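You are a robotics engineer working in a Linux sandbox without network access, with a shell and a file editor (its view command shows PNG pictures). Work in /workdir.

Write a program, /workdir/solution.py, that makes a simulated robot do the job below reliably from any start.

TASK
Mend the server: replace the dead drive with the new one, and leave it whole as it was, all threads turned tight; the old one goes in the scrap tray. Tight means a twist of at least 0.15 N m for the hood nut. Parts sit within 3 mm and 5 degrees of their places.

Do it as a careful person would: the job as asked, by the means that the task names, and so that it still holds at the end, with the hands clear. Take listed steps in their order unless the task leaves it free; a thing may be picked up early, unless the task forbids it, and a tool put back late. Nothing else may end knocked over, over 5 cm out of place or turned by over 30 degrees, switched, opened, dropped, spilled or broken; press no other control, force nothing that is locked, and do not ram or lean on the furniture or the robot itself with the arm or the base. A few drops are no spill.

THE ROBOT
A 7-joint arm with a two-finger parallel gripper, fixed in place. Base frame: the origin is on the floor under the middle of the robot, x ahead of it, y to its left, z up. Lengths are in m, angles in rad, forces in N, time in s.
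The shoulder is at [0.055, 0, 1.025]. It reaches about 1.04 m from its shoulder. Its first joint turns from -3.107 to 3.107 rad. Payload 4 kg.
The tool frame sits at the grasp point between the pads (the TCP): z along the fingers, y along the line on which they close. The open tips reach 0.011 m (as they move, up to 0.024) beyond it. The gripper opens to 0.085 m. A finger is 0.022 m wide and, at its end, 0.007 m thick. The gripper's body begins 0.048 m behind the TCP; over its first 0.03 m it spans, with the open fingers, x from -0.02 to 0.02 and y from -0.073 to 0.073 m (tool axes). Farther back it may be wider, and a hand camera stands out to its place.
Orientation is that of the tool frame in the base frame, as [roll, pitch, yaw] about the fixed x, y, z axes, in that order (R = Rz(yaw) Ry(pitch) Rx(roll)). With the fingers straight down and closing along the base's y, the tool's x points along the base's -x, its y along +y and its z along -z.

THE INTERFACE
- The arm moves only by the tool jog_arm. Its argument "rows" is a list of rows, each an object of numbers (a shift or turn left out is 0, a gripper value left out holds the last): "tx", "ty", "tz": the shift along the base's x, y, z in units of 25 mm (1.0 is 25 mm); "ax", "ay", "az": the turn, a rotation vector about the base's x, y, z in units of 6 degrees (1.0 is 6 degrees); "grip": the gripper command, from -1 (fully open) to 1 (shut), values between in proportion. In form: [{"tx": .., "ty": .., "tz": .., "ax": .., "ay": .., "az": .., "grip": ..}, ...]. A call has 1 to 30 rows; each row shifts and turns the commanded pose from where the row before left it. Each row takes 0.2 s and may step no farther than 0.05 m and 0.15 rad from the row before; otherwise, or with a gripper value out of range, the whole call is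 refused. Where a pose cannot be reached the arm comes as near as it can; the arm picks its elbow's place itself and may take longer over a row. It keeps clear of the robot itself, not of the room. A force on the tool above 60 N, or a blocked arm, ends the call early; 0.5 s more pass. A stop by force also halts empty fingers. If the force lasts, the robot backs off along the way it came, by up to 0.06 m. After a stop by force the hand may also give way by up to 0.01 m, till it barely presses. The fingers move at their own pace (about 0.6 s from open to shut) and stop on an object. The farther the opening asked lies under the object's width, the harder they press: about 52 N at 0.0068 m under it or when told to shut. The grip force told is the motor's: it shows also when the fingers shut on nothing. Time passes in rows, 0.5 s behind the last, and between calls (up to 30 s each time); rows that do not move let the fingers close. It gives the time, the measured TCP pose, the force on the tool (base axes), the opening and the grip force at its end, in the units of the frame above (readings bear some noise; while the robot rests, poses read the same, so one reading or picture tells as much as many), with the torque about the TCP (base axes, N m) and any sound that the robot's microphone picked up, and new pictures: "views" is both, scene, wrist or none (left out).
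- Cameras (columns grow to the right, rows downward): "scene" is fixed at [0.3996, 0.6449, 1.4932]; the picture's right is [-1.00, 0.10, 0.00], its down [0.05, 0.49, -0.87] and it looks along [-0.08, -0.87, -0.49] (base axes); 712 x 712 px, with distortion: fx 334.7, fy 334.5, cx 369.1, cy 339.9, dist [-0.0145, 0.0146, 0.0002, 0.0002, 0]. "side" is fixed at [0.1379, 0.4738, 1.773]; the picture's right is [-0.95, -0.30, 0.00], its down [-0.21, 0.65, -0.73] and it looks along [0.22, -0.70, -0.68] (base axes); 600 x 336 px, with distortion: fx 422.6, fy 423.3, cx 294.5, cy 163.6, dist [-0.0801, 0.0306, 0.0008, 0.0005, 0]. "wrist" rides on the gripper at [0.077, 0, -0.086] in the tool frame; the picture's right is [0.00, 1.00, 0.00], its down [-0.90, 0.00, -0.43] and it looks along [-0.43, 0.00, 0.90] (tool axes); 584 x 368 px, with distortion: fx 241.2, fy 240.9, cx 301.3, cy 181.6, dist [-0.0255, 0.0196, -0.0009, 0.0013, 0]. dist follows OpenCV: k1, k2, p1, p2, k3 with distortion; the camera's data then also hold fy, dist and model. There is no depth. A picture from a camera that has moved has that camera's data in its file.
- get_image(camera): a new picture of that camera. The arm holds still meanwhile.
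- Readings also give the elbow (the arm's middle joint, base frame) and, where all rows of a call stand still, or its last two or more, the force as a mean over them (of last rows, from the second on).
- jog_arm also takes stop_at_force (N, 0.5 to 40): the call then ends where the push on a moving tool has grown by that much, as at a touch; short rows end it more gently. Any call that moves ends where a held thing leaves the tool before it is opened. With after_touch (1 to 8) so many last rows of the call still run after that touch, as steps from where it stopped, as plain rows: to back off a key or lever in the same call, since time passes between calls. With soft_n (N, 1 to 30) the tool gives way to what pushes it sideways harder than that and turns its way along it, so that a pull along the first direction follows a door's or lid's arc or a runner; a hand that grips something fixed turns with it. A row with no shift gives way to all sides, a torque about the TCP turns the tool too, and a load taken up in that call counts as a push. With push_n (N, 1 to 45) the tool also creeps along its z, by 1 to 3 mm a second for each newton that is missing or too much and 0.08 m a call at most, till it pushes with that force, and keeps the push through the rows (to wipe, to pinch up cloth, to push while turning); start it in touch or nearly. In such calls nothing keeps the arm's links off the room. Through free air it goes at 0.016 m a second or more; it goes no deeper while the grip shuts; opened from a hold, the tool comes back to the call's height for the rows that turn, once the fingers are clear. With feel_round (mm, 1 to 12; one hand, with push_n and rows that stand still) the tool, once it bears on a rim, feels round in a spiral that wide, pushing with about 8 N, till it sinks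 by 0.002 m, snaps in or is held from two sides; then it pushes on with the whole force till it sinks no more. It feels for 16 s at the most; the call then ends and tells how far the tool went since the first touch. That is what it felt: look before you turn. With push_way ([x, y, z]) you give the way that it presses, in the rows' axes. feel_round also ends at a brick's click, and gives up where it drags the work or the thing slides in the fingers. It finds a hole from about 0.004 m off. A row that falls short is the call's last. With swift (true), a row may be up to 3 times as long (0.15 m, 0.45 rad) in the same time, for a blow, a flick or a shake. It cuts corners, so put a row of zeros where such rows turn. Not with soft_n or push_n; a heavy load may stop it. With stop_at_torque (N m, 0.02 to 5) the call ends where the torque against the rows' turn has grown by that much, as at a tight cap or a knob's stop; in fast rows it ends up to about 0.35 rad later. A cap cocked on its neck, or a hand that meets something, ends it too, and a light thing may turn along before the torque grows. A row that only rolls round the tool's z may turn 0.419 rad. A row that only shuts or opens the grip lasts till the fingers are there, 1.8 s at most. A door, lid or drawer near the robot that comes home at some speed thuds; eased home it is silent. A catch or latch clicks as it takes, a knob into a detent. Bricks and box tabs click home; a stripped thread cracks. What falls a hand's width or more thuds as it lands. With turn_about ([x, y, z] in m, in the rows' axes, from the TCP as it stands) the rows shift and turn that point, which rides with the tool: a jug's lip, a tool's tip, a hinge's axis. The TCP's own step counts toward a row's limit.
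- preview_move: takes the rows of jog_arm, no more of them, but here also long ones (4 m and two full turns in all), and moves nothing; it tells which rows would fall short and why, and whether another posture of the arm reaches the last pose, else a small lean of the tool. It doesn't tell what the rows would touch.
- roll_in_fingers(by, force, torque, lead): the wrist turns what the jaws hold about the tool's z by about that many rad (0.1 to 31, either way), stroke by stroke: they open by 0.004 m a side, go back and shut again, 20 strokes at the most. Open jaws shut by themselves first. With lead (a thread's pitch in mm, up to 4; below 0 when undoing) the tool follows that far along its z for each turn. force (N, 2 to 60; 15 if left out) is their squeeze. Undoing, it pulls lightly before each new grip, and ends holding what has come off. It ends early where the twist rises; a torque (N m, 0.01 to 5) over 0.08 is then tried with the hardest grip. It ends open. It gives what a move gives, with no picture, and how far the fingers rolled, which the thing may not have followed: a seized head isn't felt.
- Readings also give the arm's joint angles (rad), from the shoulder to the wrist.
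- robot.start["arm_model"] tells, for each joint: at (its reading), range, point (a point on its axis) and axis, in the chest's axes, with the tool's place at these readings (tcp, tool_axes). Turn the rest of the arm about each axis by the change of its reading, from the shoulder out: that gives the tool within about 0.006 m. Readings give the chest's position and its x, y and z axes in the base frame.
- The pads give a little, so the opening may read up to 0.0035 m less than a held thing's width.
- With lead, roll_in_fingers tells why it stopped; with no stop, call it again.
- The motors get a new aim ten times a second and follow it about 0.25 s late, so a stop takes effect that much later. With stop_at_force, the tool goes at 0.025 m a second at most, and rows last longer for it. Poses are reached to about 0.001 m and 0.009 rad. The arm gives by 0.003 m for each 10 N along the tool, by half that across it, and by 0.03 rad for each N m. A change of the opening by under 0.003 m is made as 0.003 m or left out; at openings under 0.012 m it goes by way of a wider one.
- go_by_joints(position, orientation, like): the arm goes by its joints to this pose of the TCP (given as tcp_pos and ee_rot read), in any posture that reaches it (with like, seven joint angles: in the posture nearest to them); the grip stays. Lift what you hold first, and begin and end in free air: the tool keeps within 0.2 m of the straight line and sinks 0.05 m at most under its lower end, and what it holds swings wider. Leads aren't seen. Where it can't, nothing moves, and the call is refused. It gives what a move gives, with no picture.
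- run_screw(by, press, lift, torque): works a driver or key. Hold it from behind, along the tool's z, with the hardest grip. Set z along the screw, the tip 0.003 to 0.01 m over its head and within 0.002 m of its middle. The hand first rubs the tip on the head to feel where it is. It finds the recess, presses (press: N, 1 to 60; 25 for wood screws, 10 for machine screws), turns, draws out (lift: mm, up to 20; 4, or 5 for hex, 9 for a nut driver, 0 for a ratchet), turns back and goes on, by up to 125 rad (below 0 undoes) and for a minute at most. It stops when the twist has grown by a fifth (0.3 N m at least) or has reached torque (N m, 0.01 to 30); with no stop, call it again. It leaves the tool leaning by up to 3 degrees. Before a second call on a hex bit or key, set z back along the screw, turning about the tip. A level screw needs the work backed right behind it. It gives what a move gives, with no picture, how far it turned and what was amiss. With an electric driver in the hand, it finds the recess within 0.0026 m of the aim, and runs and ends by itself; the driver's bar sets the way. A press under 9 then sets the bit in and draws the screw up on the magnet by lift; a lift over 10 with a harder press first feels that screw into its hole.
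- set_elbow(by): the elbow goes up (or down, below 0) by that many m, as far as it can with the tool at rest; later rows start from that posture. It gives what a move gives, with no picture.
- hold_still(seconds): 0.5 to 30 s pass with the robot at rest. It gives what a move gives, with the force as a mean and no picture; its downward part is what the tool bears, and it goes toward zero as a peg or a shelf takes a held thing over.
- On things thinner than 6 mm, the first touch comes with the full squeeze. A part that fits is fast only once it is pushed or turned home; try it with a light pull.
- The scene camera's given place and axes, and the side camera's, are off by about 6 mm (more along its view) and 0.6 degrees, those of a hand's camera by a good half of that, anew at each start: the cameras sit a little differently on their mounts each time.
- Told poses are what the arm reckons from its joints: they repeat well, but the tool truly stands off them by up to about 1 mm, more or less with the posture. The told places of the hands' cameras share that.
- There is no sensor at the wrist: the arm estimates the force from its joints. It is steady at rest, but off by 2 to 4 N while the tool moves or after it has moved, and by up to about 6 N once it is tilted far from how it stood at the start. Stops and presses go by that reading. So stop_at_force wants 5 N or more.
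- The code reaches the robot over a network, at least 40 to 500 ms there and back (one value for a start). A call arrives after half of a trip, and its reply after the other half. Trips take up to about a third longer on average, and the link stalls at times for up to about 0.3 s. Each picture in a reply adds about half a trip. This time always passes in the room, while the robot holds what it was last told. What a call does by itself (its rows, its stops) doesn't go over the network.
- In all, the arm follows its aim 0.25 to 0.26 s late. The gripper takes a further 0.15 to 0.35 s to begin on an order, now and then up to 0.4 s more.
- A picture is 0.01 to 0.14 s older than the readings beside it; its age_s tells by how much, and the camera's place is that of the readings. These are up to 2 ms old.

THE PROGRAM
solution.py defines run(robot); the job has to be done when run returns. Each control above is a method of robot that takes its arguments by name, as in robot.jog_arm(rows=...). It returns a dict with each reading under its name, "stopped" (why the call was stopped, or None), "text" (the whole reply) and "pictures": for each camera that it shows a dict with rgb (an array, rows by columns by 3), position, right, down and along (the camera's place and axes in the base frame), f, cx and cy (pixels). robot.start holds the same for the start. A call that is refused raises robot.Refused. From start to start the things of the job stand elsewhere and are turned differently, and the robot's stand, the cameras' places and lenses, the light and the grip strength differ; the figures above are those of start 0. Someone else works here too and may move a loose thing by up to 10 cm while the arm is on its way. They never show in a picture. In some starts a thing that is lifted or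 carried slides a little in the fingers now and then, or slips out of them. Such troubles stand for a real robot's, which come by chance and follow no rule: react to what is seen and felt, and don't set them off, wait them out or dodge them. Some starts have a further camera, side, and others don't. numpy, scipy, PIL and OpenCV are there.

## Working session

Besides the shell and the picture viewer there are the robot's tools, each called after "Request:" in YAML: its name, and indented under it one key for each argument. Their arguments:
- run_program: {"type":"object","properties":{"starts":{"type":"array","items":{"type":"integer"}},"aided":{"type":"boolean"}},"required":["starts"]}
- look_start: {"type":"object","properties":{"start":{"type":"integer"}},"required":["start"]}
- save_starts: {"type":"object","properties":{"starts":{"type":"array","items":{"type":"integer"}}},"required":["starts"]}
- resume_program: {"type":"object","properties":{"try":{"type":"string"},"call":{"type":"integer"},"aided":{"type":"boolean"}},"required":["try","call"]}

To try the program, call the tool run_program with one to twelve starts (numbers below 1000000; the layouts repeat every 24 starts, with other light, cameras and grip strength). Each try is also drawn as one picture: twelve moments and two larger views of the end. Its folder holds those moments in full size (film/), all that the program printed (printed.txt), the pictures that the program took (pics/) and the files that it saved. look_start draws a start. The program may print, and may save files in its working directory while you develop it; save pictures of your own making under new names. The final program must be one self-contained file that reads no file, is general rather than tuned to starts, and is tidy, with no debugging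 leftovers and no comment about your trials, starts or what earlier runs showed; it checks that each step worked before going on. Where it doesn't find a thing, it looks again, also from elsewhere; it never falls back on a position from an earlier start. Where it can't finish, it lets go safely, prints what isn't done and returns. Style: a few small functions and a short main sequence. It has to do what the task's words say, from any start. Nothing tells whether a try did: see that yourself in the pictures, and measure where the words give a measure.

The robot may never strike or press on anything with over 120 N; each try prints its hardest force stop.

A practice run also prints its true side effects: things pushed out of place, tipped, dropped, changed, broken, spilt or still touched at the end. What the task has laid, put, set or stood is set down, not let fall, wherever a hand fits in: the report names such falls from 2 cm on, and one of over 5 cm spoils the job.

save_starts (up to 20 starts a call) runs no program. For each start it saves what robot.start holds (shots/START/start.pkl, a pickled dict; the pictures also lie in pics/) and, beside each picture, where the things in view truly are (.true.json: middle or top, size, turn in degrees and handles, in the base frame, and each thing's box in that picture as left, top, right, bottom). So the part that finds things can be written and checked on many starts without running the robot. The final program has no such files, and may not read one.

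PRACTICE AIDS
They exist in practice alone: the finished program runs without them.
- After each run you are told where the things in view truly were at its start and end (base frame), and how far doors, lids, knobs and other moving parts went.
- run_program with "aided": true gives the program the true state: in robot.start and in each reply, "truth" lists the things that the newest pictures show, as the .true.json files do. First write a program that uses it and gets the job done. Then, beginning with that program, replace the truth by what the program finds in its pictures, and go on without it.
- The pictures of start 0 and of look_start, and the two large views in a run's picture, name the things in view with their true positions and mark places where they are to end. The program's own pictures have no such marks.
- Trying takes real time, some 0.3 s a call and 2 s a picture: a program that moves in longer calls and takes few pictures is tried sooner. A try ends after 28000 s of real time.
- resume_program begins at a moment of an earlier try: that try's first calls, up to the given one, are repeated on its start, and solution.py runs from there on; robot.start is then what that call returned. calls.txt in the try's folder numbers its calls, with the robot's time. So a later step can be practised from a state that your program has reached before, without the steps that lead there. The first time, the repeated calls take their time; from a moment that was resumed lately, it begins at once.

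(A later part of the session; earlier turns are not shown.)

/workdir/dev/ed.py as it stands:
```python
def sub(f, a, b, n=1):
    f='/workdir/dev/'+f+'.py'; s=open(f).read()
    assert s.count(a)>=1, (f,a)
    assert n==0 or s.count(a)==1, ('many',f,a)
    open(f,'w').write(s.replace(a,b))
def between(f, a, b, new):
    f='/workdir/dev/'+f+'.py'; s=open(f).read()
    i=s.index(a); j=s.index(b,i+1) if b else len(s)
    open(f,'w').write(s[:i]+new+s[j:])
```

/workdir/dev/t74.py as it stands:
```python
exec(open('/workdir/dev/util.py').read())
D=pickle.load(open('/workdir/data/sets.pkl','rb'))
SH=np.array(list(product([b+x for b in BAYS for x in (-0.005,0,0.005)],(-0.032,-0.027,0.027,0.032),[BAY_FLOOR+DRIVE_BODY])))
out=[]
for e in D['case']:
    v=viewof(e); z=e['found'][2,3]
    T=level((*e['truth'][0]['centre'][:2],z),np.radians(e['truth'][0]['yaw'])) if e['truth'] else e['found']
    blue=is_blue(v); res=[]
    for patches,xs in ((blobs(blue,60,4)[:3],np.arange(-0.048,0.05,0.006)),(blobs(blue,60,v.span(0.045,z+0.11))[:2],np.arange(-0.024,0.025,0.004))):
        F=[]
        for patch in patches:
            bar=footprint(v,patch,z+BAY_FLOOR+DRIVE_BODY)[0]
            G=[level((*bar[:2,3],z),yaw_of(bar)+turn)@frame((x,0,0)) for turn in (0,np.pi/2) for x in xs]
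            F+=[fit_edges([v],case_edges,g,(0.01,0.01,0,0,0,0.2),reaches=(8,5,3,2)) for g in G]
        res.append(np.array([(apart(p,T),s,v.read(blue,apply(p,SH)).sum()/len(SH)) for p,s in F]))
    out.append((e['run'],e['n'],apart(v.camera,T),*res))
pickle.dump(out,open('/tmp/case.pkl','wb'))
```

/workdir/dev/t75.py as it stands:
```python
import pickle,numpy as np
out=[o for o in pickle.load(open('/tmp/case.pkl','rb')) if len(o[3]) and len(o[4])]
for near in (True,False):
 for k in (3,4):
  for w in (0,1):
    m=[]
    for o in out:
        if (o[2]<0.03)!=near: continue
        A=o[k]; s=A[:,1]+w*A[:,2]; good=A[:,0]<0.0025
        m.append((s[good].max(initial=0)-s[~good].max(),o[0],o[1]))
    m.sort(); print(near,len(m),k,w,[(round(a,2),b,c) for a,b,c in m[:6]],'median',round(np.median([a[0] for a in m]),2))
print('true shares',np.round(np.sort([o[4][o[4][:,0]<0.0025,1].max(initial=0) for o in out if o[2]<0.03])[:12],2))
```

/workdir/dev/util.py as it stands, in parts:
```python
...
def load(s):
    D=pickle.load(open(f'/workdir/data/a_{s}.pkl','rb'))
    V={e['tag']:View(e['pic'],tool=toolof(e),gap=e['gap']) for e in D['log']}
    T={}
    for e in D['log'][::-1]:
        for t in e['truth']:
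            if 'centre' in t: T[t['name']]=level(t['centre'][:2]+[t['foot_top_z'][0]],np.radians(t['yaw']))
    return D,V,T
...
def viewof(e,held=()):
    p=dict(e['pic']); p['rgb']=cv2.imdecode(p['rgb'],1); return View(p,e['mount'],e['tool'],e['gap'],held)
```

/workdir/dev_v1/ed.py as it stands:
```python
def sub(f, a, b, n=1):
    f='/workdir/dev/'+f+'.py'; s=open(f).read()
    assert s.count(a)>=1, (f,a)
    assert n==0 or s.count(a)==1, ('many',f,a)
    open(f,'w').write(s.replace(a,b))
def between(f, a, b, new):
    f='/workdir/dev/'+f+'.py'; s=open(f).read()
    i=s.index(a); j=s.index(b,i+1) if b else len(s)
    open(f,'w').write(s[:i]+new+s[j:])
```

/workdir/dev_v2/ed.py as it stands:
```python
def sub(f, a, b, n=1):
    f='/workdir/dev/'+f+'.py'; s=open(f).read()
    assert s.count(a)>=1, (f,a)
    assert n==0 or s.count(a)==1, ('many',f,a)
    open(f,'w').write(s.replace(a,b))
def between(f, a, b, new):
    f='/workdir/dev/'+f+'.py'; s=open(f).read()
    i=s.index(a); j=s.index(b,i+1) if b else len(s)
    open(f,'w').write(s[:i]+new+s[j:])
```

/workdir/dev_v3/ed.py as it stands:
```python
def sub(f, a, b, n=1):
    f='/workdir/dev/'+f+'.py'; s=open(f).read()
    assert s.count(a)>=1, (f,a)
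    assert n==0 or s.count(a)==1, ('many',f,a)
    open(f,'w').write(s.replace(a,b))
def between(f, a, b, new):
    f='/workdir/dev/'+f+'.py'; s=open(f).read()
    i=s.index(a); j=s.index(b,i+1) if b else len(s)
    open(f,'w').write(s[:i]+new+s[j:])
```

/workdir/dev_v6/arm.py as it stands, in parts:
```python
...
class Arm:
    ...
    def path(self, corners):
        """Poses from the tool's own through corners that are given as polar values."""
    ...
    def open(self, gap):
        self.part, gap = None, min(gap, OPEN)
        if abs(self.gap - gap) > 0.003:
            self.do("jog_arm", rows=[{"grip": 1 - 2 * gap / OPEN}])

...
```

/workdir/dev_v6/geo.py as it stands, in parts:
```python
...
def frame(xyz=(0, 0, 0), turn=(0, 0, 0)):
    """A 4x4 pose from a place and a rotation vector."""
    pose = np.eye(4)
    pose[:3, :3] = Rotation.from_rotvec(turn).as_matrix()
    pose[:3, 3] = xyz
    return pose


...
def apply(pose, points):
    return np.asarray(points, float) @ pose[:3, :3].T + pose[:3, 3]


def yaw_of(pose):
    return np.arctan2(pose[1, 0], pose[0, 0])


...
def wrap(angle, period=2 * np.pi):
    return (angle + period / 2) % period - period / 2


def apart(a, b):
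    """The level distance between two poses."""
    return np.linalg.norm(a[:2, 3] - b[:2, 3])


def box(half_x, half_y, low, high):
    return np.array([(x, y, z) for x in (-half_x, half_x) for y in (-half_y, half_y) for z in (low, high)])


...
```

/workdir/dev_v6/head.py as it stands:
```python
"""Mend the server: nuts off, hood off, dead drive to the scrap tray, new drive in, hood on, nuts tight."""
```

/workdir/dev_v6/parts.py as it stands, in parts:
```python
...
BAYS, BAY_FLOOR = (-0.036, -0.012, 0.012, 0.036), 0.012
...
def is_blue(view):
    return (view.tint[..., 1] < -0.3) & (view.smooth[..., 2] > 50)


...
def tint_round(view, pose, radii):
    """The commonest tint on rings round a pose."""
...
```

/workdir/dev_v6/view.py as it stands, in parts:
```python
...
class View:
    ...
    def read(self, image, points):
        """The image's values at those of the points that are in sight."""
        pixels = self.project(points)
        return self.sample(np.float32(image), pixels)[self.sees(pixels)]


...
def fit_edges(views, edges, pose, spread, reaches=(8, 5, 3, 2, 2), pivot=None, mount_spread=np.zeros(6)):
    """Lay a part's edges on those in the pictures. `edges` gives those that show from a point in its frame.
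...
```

View /workdir/pics/a.jpg

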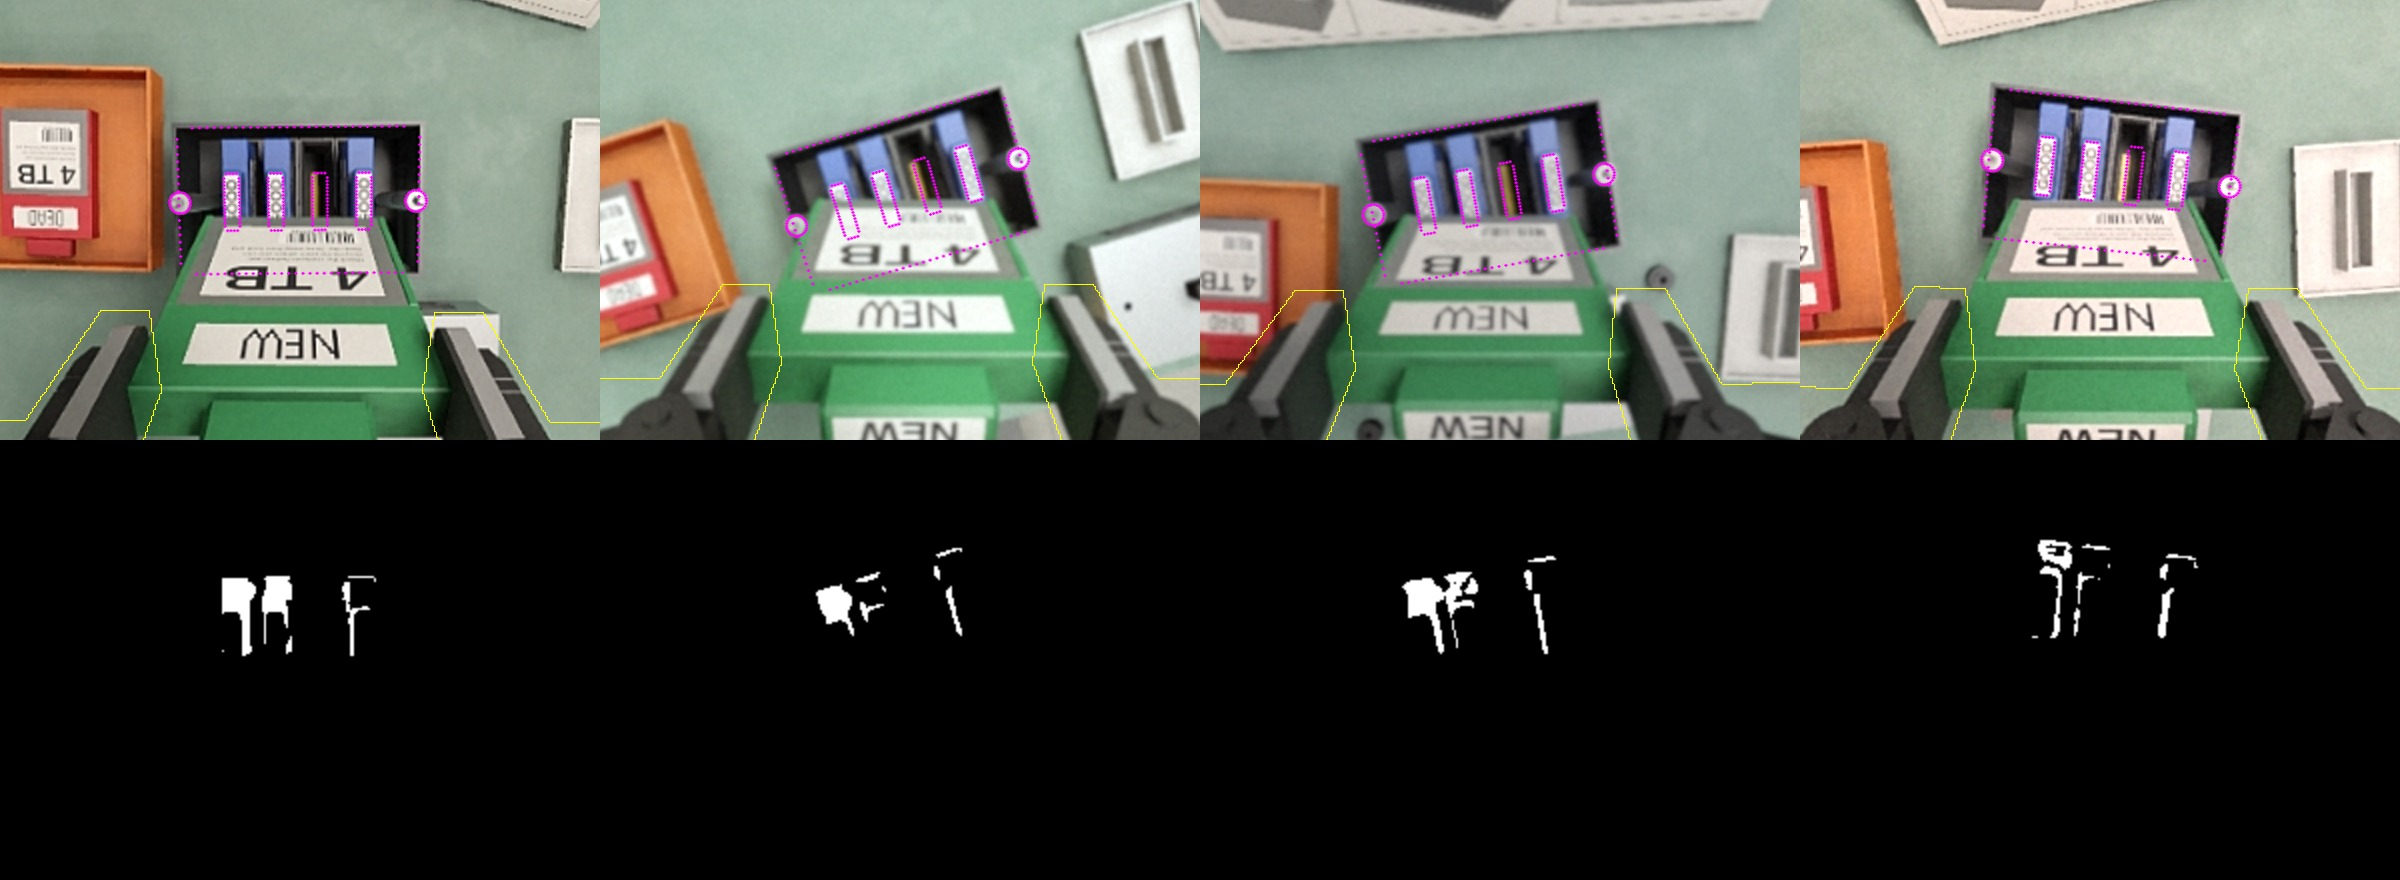

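```bash
cd /workdir && cat > dev/t76.py <<'EOF'
exec(open('/workdir/dev/util.py').read())
D=pickle.load(open('/workdir/data/sets.pkl','rb'))
rows=[]
for e in D['case']:
    if e['held']: continue
    v=viewof(e); P=e['found']
    if apart(v.camera,P)>0.03: continue
    t=[np.median(v.read(v.tint,apply(P,list(product((b-0.003,b,b+0.003),(-0.03,-0.026,0.026,0.03),[0.112])))),axis=0) for b in BAYS]
    bench=tint_round(v,P,(0.15,0.2,0.25))
    t=np.array(sorted(t,key=lambda x:x[1]))[:3]
    rows.append([*t[2],*t[0],*bench,t[2][1]-bench[1],t[2].dot((-1,1))])
rows=np.array(rows); print(len(rows)); print(np.percentile(rows,[0,5,50,95,100],axis=0).round(2))
EOF
python3 dev/t76.py
```

```text
151
[[-0.61 -0.37  0.1  -0.45 -0.02  0.01 -0.44 -0.54]
 [ 0.06 -0.34  0.12 -0.43 -0.01  0.03 -0.43 -0.49]
 [ 0.12 -0.28  0.2  -0.38  0.13  0.07 -0.37 -0.4 ]
 [ 0.16 -0.22  0.24 -0.33  0.17  0.16 -0.27 -0.28]
 [ 0.2   0.01  0.26 -0.28  0.19  0.16 -0.02  0.61]]
```

```bash
cd /workdir && python3 - <<'EOF'
import sys; sys.path.insert(0,'/workdir/dev')
from ed import *
sub('parts','return (view.tint[..., 1] < -0.3) & (view.smooth[..., 2] > 50)','return (view.tint[..., 0] > 0) & (view.tint[..., 1] < -0.18) & (view.smooth[..., 2] > 50)')
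EOF
sed -i "s/^for e in D\['case'\]:/for e in [e for e in D['case'] if not e['held']]:/" dev/t74.py; python3 dev/t74.py; python3 dev/t75.py | sed 's/np.float64//g; s/[()]//g'
```

```text
True 152 3 0 [-0.04, '020_33', 240, -0.03, '036_76', 302, -0.02, '036_76', 443, -0.01, '036_76', 421, -0.01, '036_76', 280, 0.02, '036_76', 277] median 0.28
True 152 3 1 [0.18, '036_76', 560, 0.19, '020_33', 240, 0.2, '036_76', 302, 0.21, '036_76', 280, 0.23, '036_76', 277, 0.24, '021_43', 241] median 0.53
True 152 4 0 [-0.03, '036_76', 421, -0.01, '036_76', 443, 0.02, '036_76', 280, 0.03, '036_76', 560, 0.04, '020_33', 240, 0.06, '020_30', 358] median 0.29
True 152 4 1 [0.18, '036_76', 560, 0.22, '036_76', 280, 0.24, '021_43', 241, 0.25, '036_76', 418, 0.26, '036_76', 302, 0.29, '036_76', 421] median 0.56
False 4 3 0 [0.07, '021_47', 455, 0.16, '021_47', 238, 0.16, '021_47', 422, 0.22, '021_47', 458] median 0.16
False 4 3 1 [0.35, '021_47', 455, 0.42, '021_47', 422, 0.44, '021_47', 238, 0.44, '021_47', 458] median 0.43
False 4 4 0 [0.13, '021_47', 455, 0.18, '021_47', 238, 0.2, '021_47', 422, 0.22, '021_47', 458] median 0.19
False 4 4 1 [0.35, '021_47', 455, 0.4, '021_47', 422, 0.41, '021_47', 238, 0.45, '021_47', 458] median 0.4
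true shares [0.56 0.61 0.62 0.62 0.63 0.64 0.64 0.65 0.66 0.67 0.67 0.68]
```

```bash
cd /workdir && python3 - <<'EOF'
import pickle,numpy as np
out=pickle.load(open('/tmp/case.pkl','rb'))
print('true',np.sort([((o[4][:,1]+o[4][:,2])/2)[o[4][:,0]<0.0025].max() for o in out])[[0,1,2,5,10,70]].round(2))
print('false',np.sort([((o[4][:,1]+o[4][:,2])/2)[o[4][:,0]>0.0025].max() for o in out])[[-1,-2,-3,-6,-11,70]].round(2))
EOF
cat > dev/t77.py <<'EOF'
exec(open('/workdir/dev/util.py').read())
D=pickle.load(open('/workdir/data/sets.pkl','rb'))
E={'server':server_edges,'open case':case_edges,'hood':hood_edges,'nut':nut_edges}
res={}
for e in D['line']:
    if e['held'] and e['gap']>0.03: continue
    held=[box(0.011,0.011,0.012,0.026)] if e['held'] and e['gap']>0.018 else []
    if e['held'] and not held: continue
    v=viewof(e,held); P=e['prior']
    F=[fit_edges([v],E[e['part']],P,(0.004,0.004,0,0,0,0.05),r,pivot=frame(P[:3,3])) for r in ((8,5,3,2,2),(3,2,2))]
    T=min((np.array(t['centre'][:2]) for t in e['truth']),key=lambda c:np.linalg.norm(c-P[:2,3]),default=None)
    err=[np.nan if T is None else np.linalg.norm(p[:2,3]-T) for p in (P,F[0][0],F[1][0])]
    res.setdefault(e['part'],[]).append((e['run'],e['n'],F[0][1],F[1][1],*np.array(err)*1000,apart(F[0][0],F[1][0])*1000,np.degrees(wrap(yaw_of(F[0][0])-yaw_of(F[1][0])))))
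for k,r in res.items():
    A=np.array([x[2:] for x in r]); print(k,len(r),'share wide',np.percentile(A[:,0],[0,5,50]).round(2),'best',np.percentile(A[:,:2].max(1),[0,5,50]).round(2))
    for x in r:
        if x[-2]>0.5 or abs(x[-1])>0.5 or max(x[2:4])<0.55: print('   ',x[0],x[1],np.round(x[2:],2))
EOF
python3 dev/t77.py
```

```text
true [0.65 0.68 0.68 0.69 0.71 0.81]
false [0.61 0.6  0.6  0.59 0.58 0.55]
server 206 share wide [0.39 0.7  0.89] best [0.39 0.76 0.89]
    034_26 98 [ 0.52  0.52  0.81  0.72  0.72  0.   -0.  ]
    036_76 781 [ 0.48  0.91  1.    2.1   0.4   1.71 -1.28]
    036_76 806 [ 0.39  0.38  2.01  2.07  2.07  0.01 -0.  ]
    036_76 836 [ 0.48  0.82  1.17  2.18  0.55  1.63 -1.21]
    036_76 862 [0.4  0.4  2.19 2.11 2.11 0.01 0.01]
    036_76 892 [ 0.52  0.83  1.06  2.25  0.53  1.76 -1.24]
    036_76 1075 [ 0.45  0.83  0.98  2.27  0.76  1.52 -1.24]
hood 37 share wide [0.76 0.91 0.96] best [0.76 0.91 0.96]
open case 22 share wide [0.47 0.52 0.75] best [0.47 0.52 0.75]
    036_76 284 [0.47 0.47 5.91 7.93 5.67 2.3  0.  ]
    036_76 306 [ 0.52  0.51  6.22  5.7   5.7   0.01 -0.02]
    036_76 425 [ 0.52  0.43 18.09 20.15 18.66  1.5  -0.08]
    036_76 447 [ 0.52  0.46 17.81 20.44 18.72  1.72 -0.2 ]
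nut 104 share wide [0.14 0.39 0.85] best [0.14 0.39 0.86]
    024_58 517 [ 0.14  0.12 73.58 74.73 74.37  0.37  0.  ]
    030_24 147 [0.58 0.39 0.32 4.08 1.16 2.93 0.  ]
    030_24 211 [0.21 0.26  nan  nan  nan 0.45 0.  ]
    030_24 429 [0.39 0.3  0.64 1.73 0.39 1.83 0.  ]
    030_28 147 [0.48 0.3  1.04 4.6  1.75 3.04 0.  ]
    030_28 279 [ 0.14  0.06 62.94 66.19 63.07  4.2   0.  ]
    030_28 480 [0.39 0.25 1.17 1.65 0.74 1.55 0.  ]
    030_35 147 [ 0.52  0.33  0.28  3.78  0.87  3.01 -0.  ]
    030_35 363 [0.45 0.27 0.2  1.92 0.16 1.79 0.  ]
    031_28 188 [ 0.39  0.17 87.68 85.74 87.68  4.14 -0.  ]
    031_41 190 [ 0.25  0.19 61.61 60.3  61.5   1.46 -0.  ]
    036_76 1093 [ 0.22  0.33  0.92  0.9   0.99  1.23 -0.  ]
```

```bash
cd /workdir && ls && ls dev && wc -l dev/head.py dev/geo.py dev/view.py dev/parts.py dev/arm.py dev/job.py dev/wrap.py && cat dev/build.sh
```

```text
__pycache__
data
dev
dev_v1
dev_v2
dev_v3
dev_v4
dev_v5
dev_v6
dump.py
mont.py
pics
runs
shots
solution.py
start0
arm.py
at.sh
build.sh
drops.py
dropset.py
e1.py
e10.py
e11.py
e12.py
e2.py
e3.py
e4.py
e5.py
e6.py
e7.py
e8.py
e9.py
ed.py
geo.py
head.py
job.py
l.sh
lib0.py
lint.py
m.py
mk_sets.py
moves.py
p.py
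parts.py
seq.sh
slides.py
steps.py
t1.py
t10.py
t11.py
t12.py
t13.py
t14.py
t2.py
t20.py
t21.py
t22.py
t23.py
t24.py
t25.py
t26.py
t3.py
t30.py
t31.py
t32.py
t33.py
t34.py
t35.py
t36.py
t37.py
t38.py
t39.py
t4.py
t40.py
t41.py
t42.py
t43.py
t44.py
t45.py
t46.py
t47.py
t48.py
t49.py
t5.py
t50.py
t51.py
t52.py
t53.py
t54.py
t55.py
t56.py
t57.py
t58.py
t59.py
t6.py
t60.py
t61.py
t62.py
t63.py
t64.py
t65.py
t66.py
t67.py
t68.py
t69.py
t7.py
t70.py
t71.py
t72.py
t73.py
t74.py
t75.py
t76.py
t77.py
t8.py
t9.py
tl.sh
util.py
view.py
wrap.py
x_drops.py
x_hood.py
x_inj.py
x_nut.py
x_nut2.py
x_nut3.py
    1 dev/head.py
  132 dev/geo.py
  218 dev/view.py
  291 dev/parts.py
  224 dev/arm.py
  767 dev/job.py
  199 dev/wrap.py
 1832 total
#!/bin/bash
# build.sh [final | dev [extra files...]]
cd /workdir/dev
mode=$1; shift
cat head.py geo.py view.py parts.py arm.py job.py > /workdir/solution.py
if [ "$mode" != final ]; then cat wrap.py "$@" >> /workdir/solution.py; fi
python3 -m py_compile /workdir/solution.py && wc -l /workdir/solution.py
```

```bash
cd /workdir && cat dev/head.py dev/geo.py dev/view.py
```

```text
"""Mend the server: nuts off, hood off, dead drive to the scrap tray, new drive in, hood on, nuts tight."""
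from collections import namedtuple
from contextlib import suppress
from itertools import chain, islice, product

import cv2
import numpy as np
from scipy import ndimage
from scipy.optimize import minimize
from scipy.signal import fftconvolve
from scipy.spatial.transform import Rotation

# ---------------------------------------------------------------- geometry

ROUND = np.arange(12) * np.pi / 6


def frame(xyz=(0, 0, 0), turn=(0, 0, 0)):
    """A 4x4 pose from a place and a rotation vector."""
    pose = np.eye(4)
    pose[:3, :3] = Rotation.from_rotvec(turn).as_matrix()
    pose[:3, 3] = xyz
    return pose


def level(xyz, yaw):
    return frame(xyz, (0, 0, yaw))


def shifted(pose, x=0.0, y=0.0, z=0.0):
    """The pose moved along the base's axes."""
    return frame((x, y, z)) @ pose


def apply(pose, points):
    return np.asarray(points, float) @ pose[:3, :3].T + pose[:3, 3]


def yaw_of(pose):
    return np.arctan2(pose[1, 0], pose[0, 0])


def turn_of(matrix):
    return Rotation.from_matrix(matrix[:3, :3]).as_rotvec()


def tilt_of(pose):
    return np.arccos(np.clip(pose[2, 2], -1, 1))


def wrap(angle, period=2 * np.pi):
    return (angle + period / 2) % period - period / 2


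def apart(a, b):
    """The level distance between two poses."""
    return np.linalg.norm(a[:2, 3] - b[:2, 3])


def box(half_x, half_y, low, high):
    return np.array([(x, y, z) for x in (-half_x, half_x) for y in (-half_y, half_y) for z in (low, high)])


def walls(half_x, half_y, high):
    """The four walls of an open box, as boxes."""
    return ([box(0.003, half_y, 0, high) + (side * (half_x - 0.002), 0, 0) for side in (-1, 1)]
            + [box(half_x, 0.003, 0, high) + (0, side * (half_y - 0.002), 0) for side in (-1, 1)])


def sides(corners):
    """A box's sides toward -x, +x, -y, +y, +z and -z, each with its corners anticlockwise from outside."""
    return corners[np.array([(0, 1, 3, 2), (4, 6, 7, 5), (0, 4, 5, 1), (2, 3, 7, 6), (1, 5, 7, 3), (0, 2, 6, 4)])]


def facing(panels, eye):
    """How squarely each flat panel faces `eye`: a cosine."""
    normals, rays = np.cross(panels[:, 1] - panels[:, 0], panels[:, 2] - panels[:, 1]), eye - panels.mean(axis=1)
    return (normals * rays).sum(axis=1) / np.linalg.norm(normals, axis=1) / np.linalg.norm(rays, axis=1)


def lattice(shape, counts=(3, 3, 3)):
    """A grid of points through the box round a shape."""
    return np.array(list(product(*map(np.linspace, shape.min(axis=0), shape.max(axis=0), counts))))


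def resting(shape, turn):
    """The pose in which a shape that is turned so lies on the ground, round the origin."""
    points = apply(frame(turn=turn), shape)
    middle = (points.min(axis=0) + points.max(axis=0)) / 2
    return frame((-middle[0], -middle[1], -points[:, 2].min()), turn)


def depth_in(shape, pose, points):
    """How deep points lie in the box round a shape; below zero outside it."""
    local = apply(np.linalg.inv(pose), points)
    return np.minimum(local - shape.min(axis=0), shape.max(axis=0) - local).min(axis=-1)


def edge(a, b, step=0.003):
    """Points along a straight edge, each with the edge's direction."""
    a, b = np.array(a, float), np.array(b, float)
    length = np.linalg.norm(b - a)
    count = max(1, int(length / step))
    shares = 0.05 + 0.9 * (np.arange(count)[:, None] + 0.5) / count
    return np.hstack([a + shares * (b - a), np.tile((b - a) / length, (count, 1))])


def rectangle(half_x, half_y, z, x=0.0, step=0.003):
    corners = [(x + i * half_x, j * half_y, z) for i, j in ((-1, -1), (1, -1), (1, 1), (-1, 1))]
    return np.vstack([edge(corners[i - 1], corners[i], step) for i in range(4)])


def circle(radius, z, x=0.0, count=32):
    angles = np.linspace(0, 2 * np.pi, count, endpoint=False)
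    cos, sin = np.cos(angles), np.sin(angles)
    return np.column_stack([x + radius * cos, radius * sin, np.full(count, z), -sin, cos, 0 * cos])


def borders(panels, step):
    return [edge(panel[i - 1], panel[i], step) for panel in panels for i in range(4)]


def silhouette(shape, eye, step):
    """The edges that bound a convex shape as seen from `eye`."""
    rays = (shape - eye) @ np.linalg.svd([shape.mean(axis=0) - eye])[2].T
    hull = shape[cv2.convexHull(np.float32(rays[:, 1:] / rays[:, :1]), returnPoints=False)[:, 0]]
    return np.vstack([edge(hull[i - 1], hull[i], step) for i in range(len(hull))])


def tip_reach(gap):
    """How far the finger tips stand beyond the TCP at this opening."""
    return 0.024 - 0.057 * (1 - np.sqrt(1 - (gap / 0.114 - 0.1) ** 2))


# ---------------------------------------------------------------- pictures


class View:
    """One picture with its camera. `mount` corrects the camera's told pose, in the camera's axes."""

    def __init__(self, picture, mount=np.eye(4), tool=None, gap=None, held=()):
        self.rgb = picture["rgb"].astype(np.float32)
        self.told = np.eye(4)
        self.told[:3] = np.column_stack([picture[key] for key in ("right", "down", "along", "position")])
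        self.mount, self.tool = mount, tool
        self.lens = np.array([[picture["f"], 0, picture["cx"]],
                              [0, picture.get("fy", picture["f"]), picture["cy"]], [0, 0, 1]])
        self.dist = np.array(picture.get("dist", np.zeros(5)), float)
        self.smooth = cv2.GaussianBlur(self.rgb, (0, 0), 0.8)
        self.grey, log = self.smooth.mean(axis=2), np.log(self.smooth + 8)
        self.tint = np.dstack([log[..., 1] - log[..., 0], log[..., 1] - log[..., 2]])
        self.clear = np.ones(self.rgb.shape[:2], np.uint8)
        if tool is not None:
            for piece in finger_pieces(gap) + list(held):
                self.clear &= 1 - self.covered(apply(tool, piece))

    @property
    def camera(self):
        return self.told @ self.mount

    def project(self, points, mount=None):
        camera = self.camera if mount is None else self.told @ mount
        local = (np.asarray(points) - camera[:3, 3]) @ camera[:3, :3]
        x, y = np.clip(local[..., :2] / np.maximum(local[..., 2:], 1e-3), -3, 3).T
        k1, k2, p1, p2 = self.dist[:4]
        square = np.minimum(x * x + y * y, 3.0)
        scale = 1 + k1 * square + k2 * square ** 2
        u = x * scale + 2 * p1 * x * y + p2 * (square + 2 * x * x)
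        v = y * scale + 2 * p2 * x * y + p1 * (square + 2 * y * y)
        return np.stack([u.T, v.T], -1) * self.lens[[0, 1], [0, 1]] + self.lens[:2, 2]

    def eye_in(self, pose):
        return apply(np.linalg.inv(pose), self.camera[:3, 3])

    def span(self, length, z):
        """How many pixels a length covers at height z under the camera."""
        return int(length * self.lens[0, 0] / max(self.camera[2, 3] - z, 0.05))

    def covered(self, shape):
        """The mask that a convex shape covers."""
        outline = cv2.convexHull(self.project(shape).round().astype(np.int32))
        return cv2.fillConvexPoly(np.zeros_like(self.clear), outline, 1)

    def on_plane(self, pixels, z):
        """Where the pixels' rays meet the level plane at height z."""
        flat = cv2.undistortPoints(np.asarray(pixels, float).reshape(-1, 1, 2), self.lens, self.dist)[:, 0]
        rays = np.column_stack([flat, np.ones(len(flat))]) @ self.camera[:3, :3].T
        eye = self.camera[:3, 3]
        return eye + rays * ((z - eye[2]) / np.minimum(rays[:, 2:], -1e-3))

    def sample(self, image, pixels, order=cv2.INTER_LINEAR):
        """The image's values at an array of pixels; zero outside the picture."""
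        grid = pixels.reshape(-1, pixels.shape[-2], 2).astype(np.float32)
        values = cv2.remap(image, grid, None, order, borderMode=cv2.BORDER_CONSTANT)
        return values.reshape(pixels.shape[:-1] + image.shape[2:])

    def sees(self, pixels):
        return self.sample(self.clear, pixels, cv2.INTER_NEAREST) > 0

    def read(self, image, points):
        """The image's values at those of the points that are in sight."""
        pixels = self.project(points)
        return self.sample(np.float32(image), pixels)[self.sees(pixels)]


def finger_pieces(gap):
    """Convex pieces of the gripper, in the tool frame."""
    tip, pieces = tip_reach(gap), [box(0.017, 0.04, -0.06, -0.047)]
    for side in (-1, 1):
        pad = box(0.0125, 0.006, tip - 0.04, tip + 0.001) + (0, side * (gap / 2 + 0.005), 0)
        joint = box(0.015, 0.016, tip - 0.05, tip - 0.037) + (0, side * (gap / 2 + 0.015), 0)
        knuckle = box(0.015, 0.03, -0.08, -0.06) + (0, side * (0.035 + gap / 8), 0)
        pieces += [pad, np.vstack([joint, knuckle])]
    return pieces


def find_edges(view, model, pose, reach):
    """For the model's points: the picture's edge within `reach` pixels, its normal, and its weight."""
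    points = apply(pose, model[:, :3])
    pixels = view.project(points)
    along = view.project(points + 1e-4 * model[:, 3:] @ pose[:3, :3].T) - pixels
    normal = along[:, ::-1] * (1, -1) / (np.linalg.norm(along, axis=1, keepdims=True) + 1e-12)
    steps = np.arange(-reach - 1, reach + 1.01, 0.5)
    line = pixels[:, None] + steps[:, None] * normal[:, None]
    colours = view.sample(view.smooth, line, cv2.INTER_CUBIC)
    slope = np.linalg.norm(colours[:, 2:] - colours[:, :-2], axis=2)
    before, here, after = slope[:, :-2], slope[:, 1:-1], slope[:, 2:]
    peaks = (here >= before) & (here > after) & (here > 4)
    merit = peaks * np.sqrt(here) * np.exp(-(steps[2:-2] / reach) ** 2)
    at = np.arange(len(model)), merit.argmax(axis=1)
    offset = steps[2:-2][at[1]] + 0.25 * (before - after)[at] / np.minimum((before - 2 * here + after)[at], -1e-6)
    visible = view.sees(line[:, [0, len(steps) // 2, -1]]).all(axis=1)
    weight = visible * peaks[at] * np.minimum(here[at] / 15, 1)
    return pixels + (offset * peaks[at])[:, None] * normal, normal, weight, visible


def fit_edges(views, edges, pose, spread, reaches=(8, 5, 3, 2, 2), pivot=None, mount_spread=np.zeros(6)):
    """Lay a part's edges on those in the pictures. `edges` gives those that show from a point in its frame.

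    `spread` tells how far the pose may give, as three shifts and three turns in its own axes or those of `pivot`;
    `mount_spread` tells the same of the camera's mount. Gives the pose and the share of edges that agree.
    """
    pivot, mount = pose if pivot is None else pivot, views[0].mount
    start, models = np.linalg.inv(pivot) @ pose, [edges(view.eye_in(pose)) for view in views]
    scale = np.concatenate([spread, mount_spread])
    free, values = np.flatnonzero(scale), np.zeros(12)

    def poses(values):
        change = values * scale
        return pivot @ frame(change[:3], change[3:6]) @ start, mount @ frame(change[6:9], change[9:])

    def misses(values):
        pose, mount = poses(values)
        return np.concatenate([((view.project(apply(pose, model[:, :3]), mount) - target) * normal).sum(axis=1)
                               for view, model, (target, normal, _, _) in zip(views, models, found)])

    for reach in reaches:
        found = [find_edges(view, model, pose, reach) for view, model in zip(views, models)]
        strength = np.concatenate([each[2] for each in found])
        miss = misses(values)
        slopes = np.column_stack([(misses(values + 0.01 * np.eye(12)[i]) - miss) / 0.01 for i in free])
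        step = np.zeros(len(free))
        for width in (1.0, 0.6, 0.4, 0.3, 0.25, 0.25):
            weight = strength / (1 + ((miss + slopes @ step) / (width * reach)) ** 2) ** 2
            step = -np.linalg.solve(slopes.T @ (weight[:, None] * slopes) + np.eye(len(free)),
                                    slopes.T @ (weight * miss) + values[free])
        values[free] += step
        pose, fitted = poses(values)
        for view in views:
            view.mount = fitted
    visible = np.concatenate([each[3] for each in found])
    agreeing = (np.abs(misses(values)) < 1.0) & (strength > 0)
    ways = np.abs(np.vstack(models)[:, 3:]).argmax(axis=1)
    shares = [agreeing[ways == way].sum() / max(visible[ways == way].sum(), 0.3 * (ways == way).sum())
              for way in range(3) if (ways == way).mean() > 0.2]
    return pose, min(shares)


def blobs(mask, least=12, gap=0):
    """The pixels of each patch of a mask, largest first; pieces up to `gap` pixels apart count as one."""
    labels = ndimage.label(ndimage.maximum_filter(mask, gap + 1))[0] * mask
    patches = [np.argwhere(labels[part] == i + 1)[:, ::-1] + (part[1].start, part[0].start)
               for i, part in enumerate(ndimage.find_objects(labels))]
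    return sorted((patch for patch in patches if len(patch) >= least), key=len, reverse=True)


def dark_patches(view, z, width, shares=(0.55, 0.75)):
    """Patches darker than their surroundings, up to `width` wide at height z."""
    size = view.span(width, z) | 1
    around = cv2.morphologyEx(view.grey, cv2.MORPH_CLOSE, cv2.getStructuringElement(cv2.MORPH_ELLIPSE, (size, size)))
    return [patch for share in shares for patch in blobs((view.grey < share * around) & (view.clear > 0))]


def rings(view, z, radius, cell=0.0015):
    """The middles of level circles of this radius at height z, the clearest first."""
    x, y = np.mgrid[-0.4:0.4:cell, -0.4:0.4:cell]
    points = view.on_plane([view.lens[:2, 2]], z)[0] + np.dstack([x, y, 0 * x])
    pixels = view.project(points)
    along_x, along_y = np.gradient(np.log(view.sample(view.smooth, pixels) + 8), axis=(0, 1))
    slopes = ((along_x + 1j * along_y) ** 2).sum(axis=2) * view.sees(pixels)
    spokes = np.add.outer(np.arange(-10, 11), 1j * np.arange(-10, 11))
    ring = np.exp(-(np.abs(spokes) - radius / cell) ** 2 - 2j * np.angle(spokes))
    score = fftconvolve(slopes / (np.abs(slopes) + 0.002), ring / np.abs(ring).sum(), "same").real
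    peaks = (score == ndimage.maximum_filter(score, 9)) & (score > 0.5)
    return points[peaks][np.argsort(-score[peaks])]


def footprint(view, patch, z):
    """The pose, length and width of the rectangle round a patch that lies at height z."""
    middle, (a, b), degrees = cv2.minAreaRect(view.on_plane(patch, z)[:, :2].astype(np.float32))
    return level((*middle, z), np.radians(degrees + 90 * (b > a))), max(a, b), min(a, b)


def crossing(views, masks):
    """The point where the rays through the middles of masks come nearest to each other."""
    across, eyes = [], [view.camera[:3, 3] for view in views]
    for view, mask, eye in zip(views, masks, eyes):
        moments = cv2.moments(mask, True)
        middle = np.array([moments["m10"], moments["m01"]]) / max(moments["m00"], 1)
        ray = view.on_plane([middle], eye[2] - 1)[0] - eye
        across.append(np.eye(3) - np.outer(ray, ray) / (ray @ ray))
    return np.linalg.lstsq(sum(across), sum(each @ eye for each, eye in zip(across, eyes)), rcond=None)[0]


def match_masks(views, masks, paint, middle):
    """The pose, however turned, in which a part's painted picture covers the masks best, and how well it does."""
    def overlap(pose):
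        pairs = [(paint(view, pose), mask) for view, mask in zip(views, masks)]
        return sum(cv2.countNonZero(a & b) for a, b in pairs) / sum(cv2.countNonZero(a | b) + 1 for a, b in pairs)

    def centred(tilt, yaw, spin):
        pose = level(target, yaw) @ frame(turn=(0, tilt, 0)) @ level(-middle, spin)
        return shifted(pose, *(target - crossing(views, [paint(view, pose) for view in views])))

    def refined(start, size):
        def posed(values):
            return start @ frame(middle + values[:3] / 25, values[3:]) @ frame(-middle)

        fit = minimize(lambda values: -overlap(posed(values)), np.zeros(6), method="Nelder-Mead",
                       options={"initial_simplex": size * np.eye(7, 6, -1), "xatol": 0.005, "fatol": 0.002})
        return posed(fit.x), -fit.fun

    target, step = crossing(views, masks), np.pi / 6
    starts = [centred(tilt, yaw, spin) for tilt in np.arange(7) * step for spin in np.arange(6) * step
              for yaw in np.arange(0, 2 * np.pi, step / max(np.sin(tilt), 0.01))]
    pose, _ = best(refined(start, 0.2) for start in sorted(starts, key=overlap)[-8:])
    return refined(pose, 0.08)


def best(fits):
    return max(fits, key=lambda fit: fit[1], default=(None, 0))
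```

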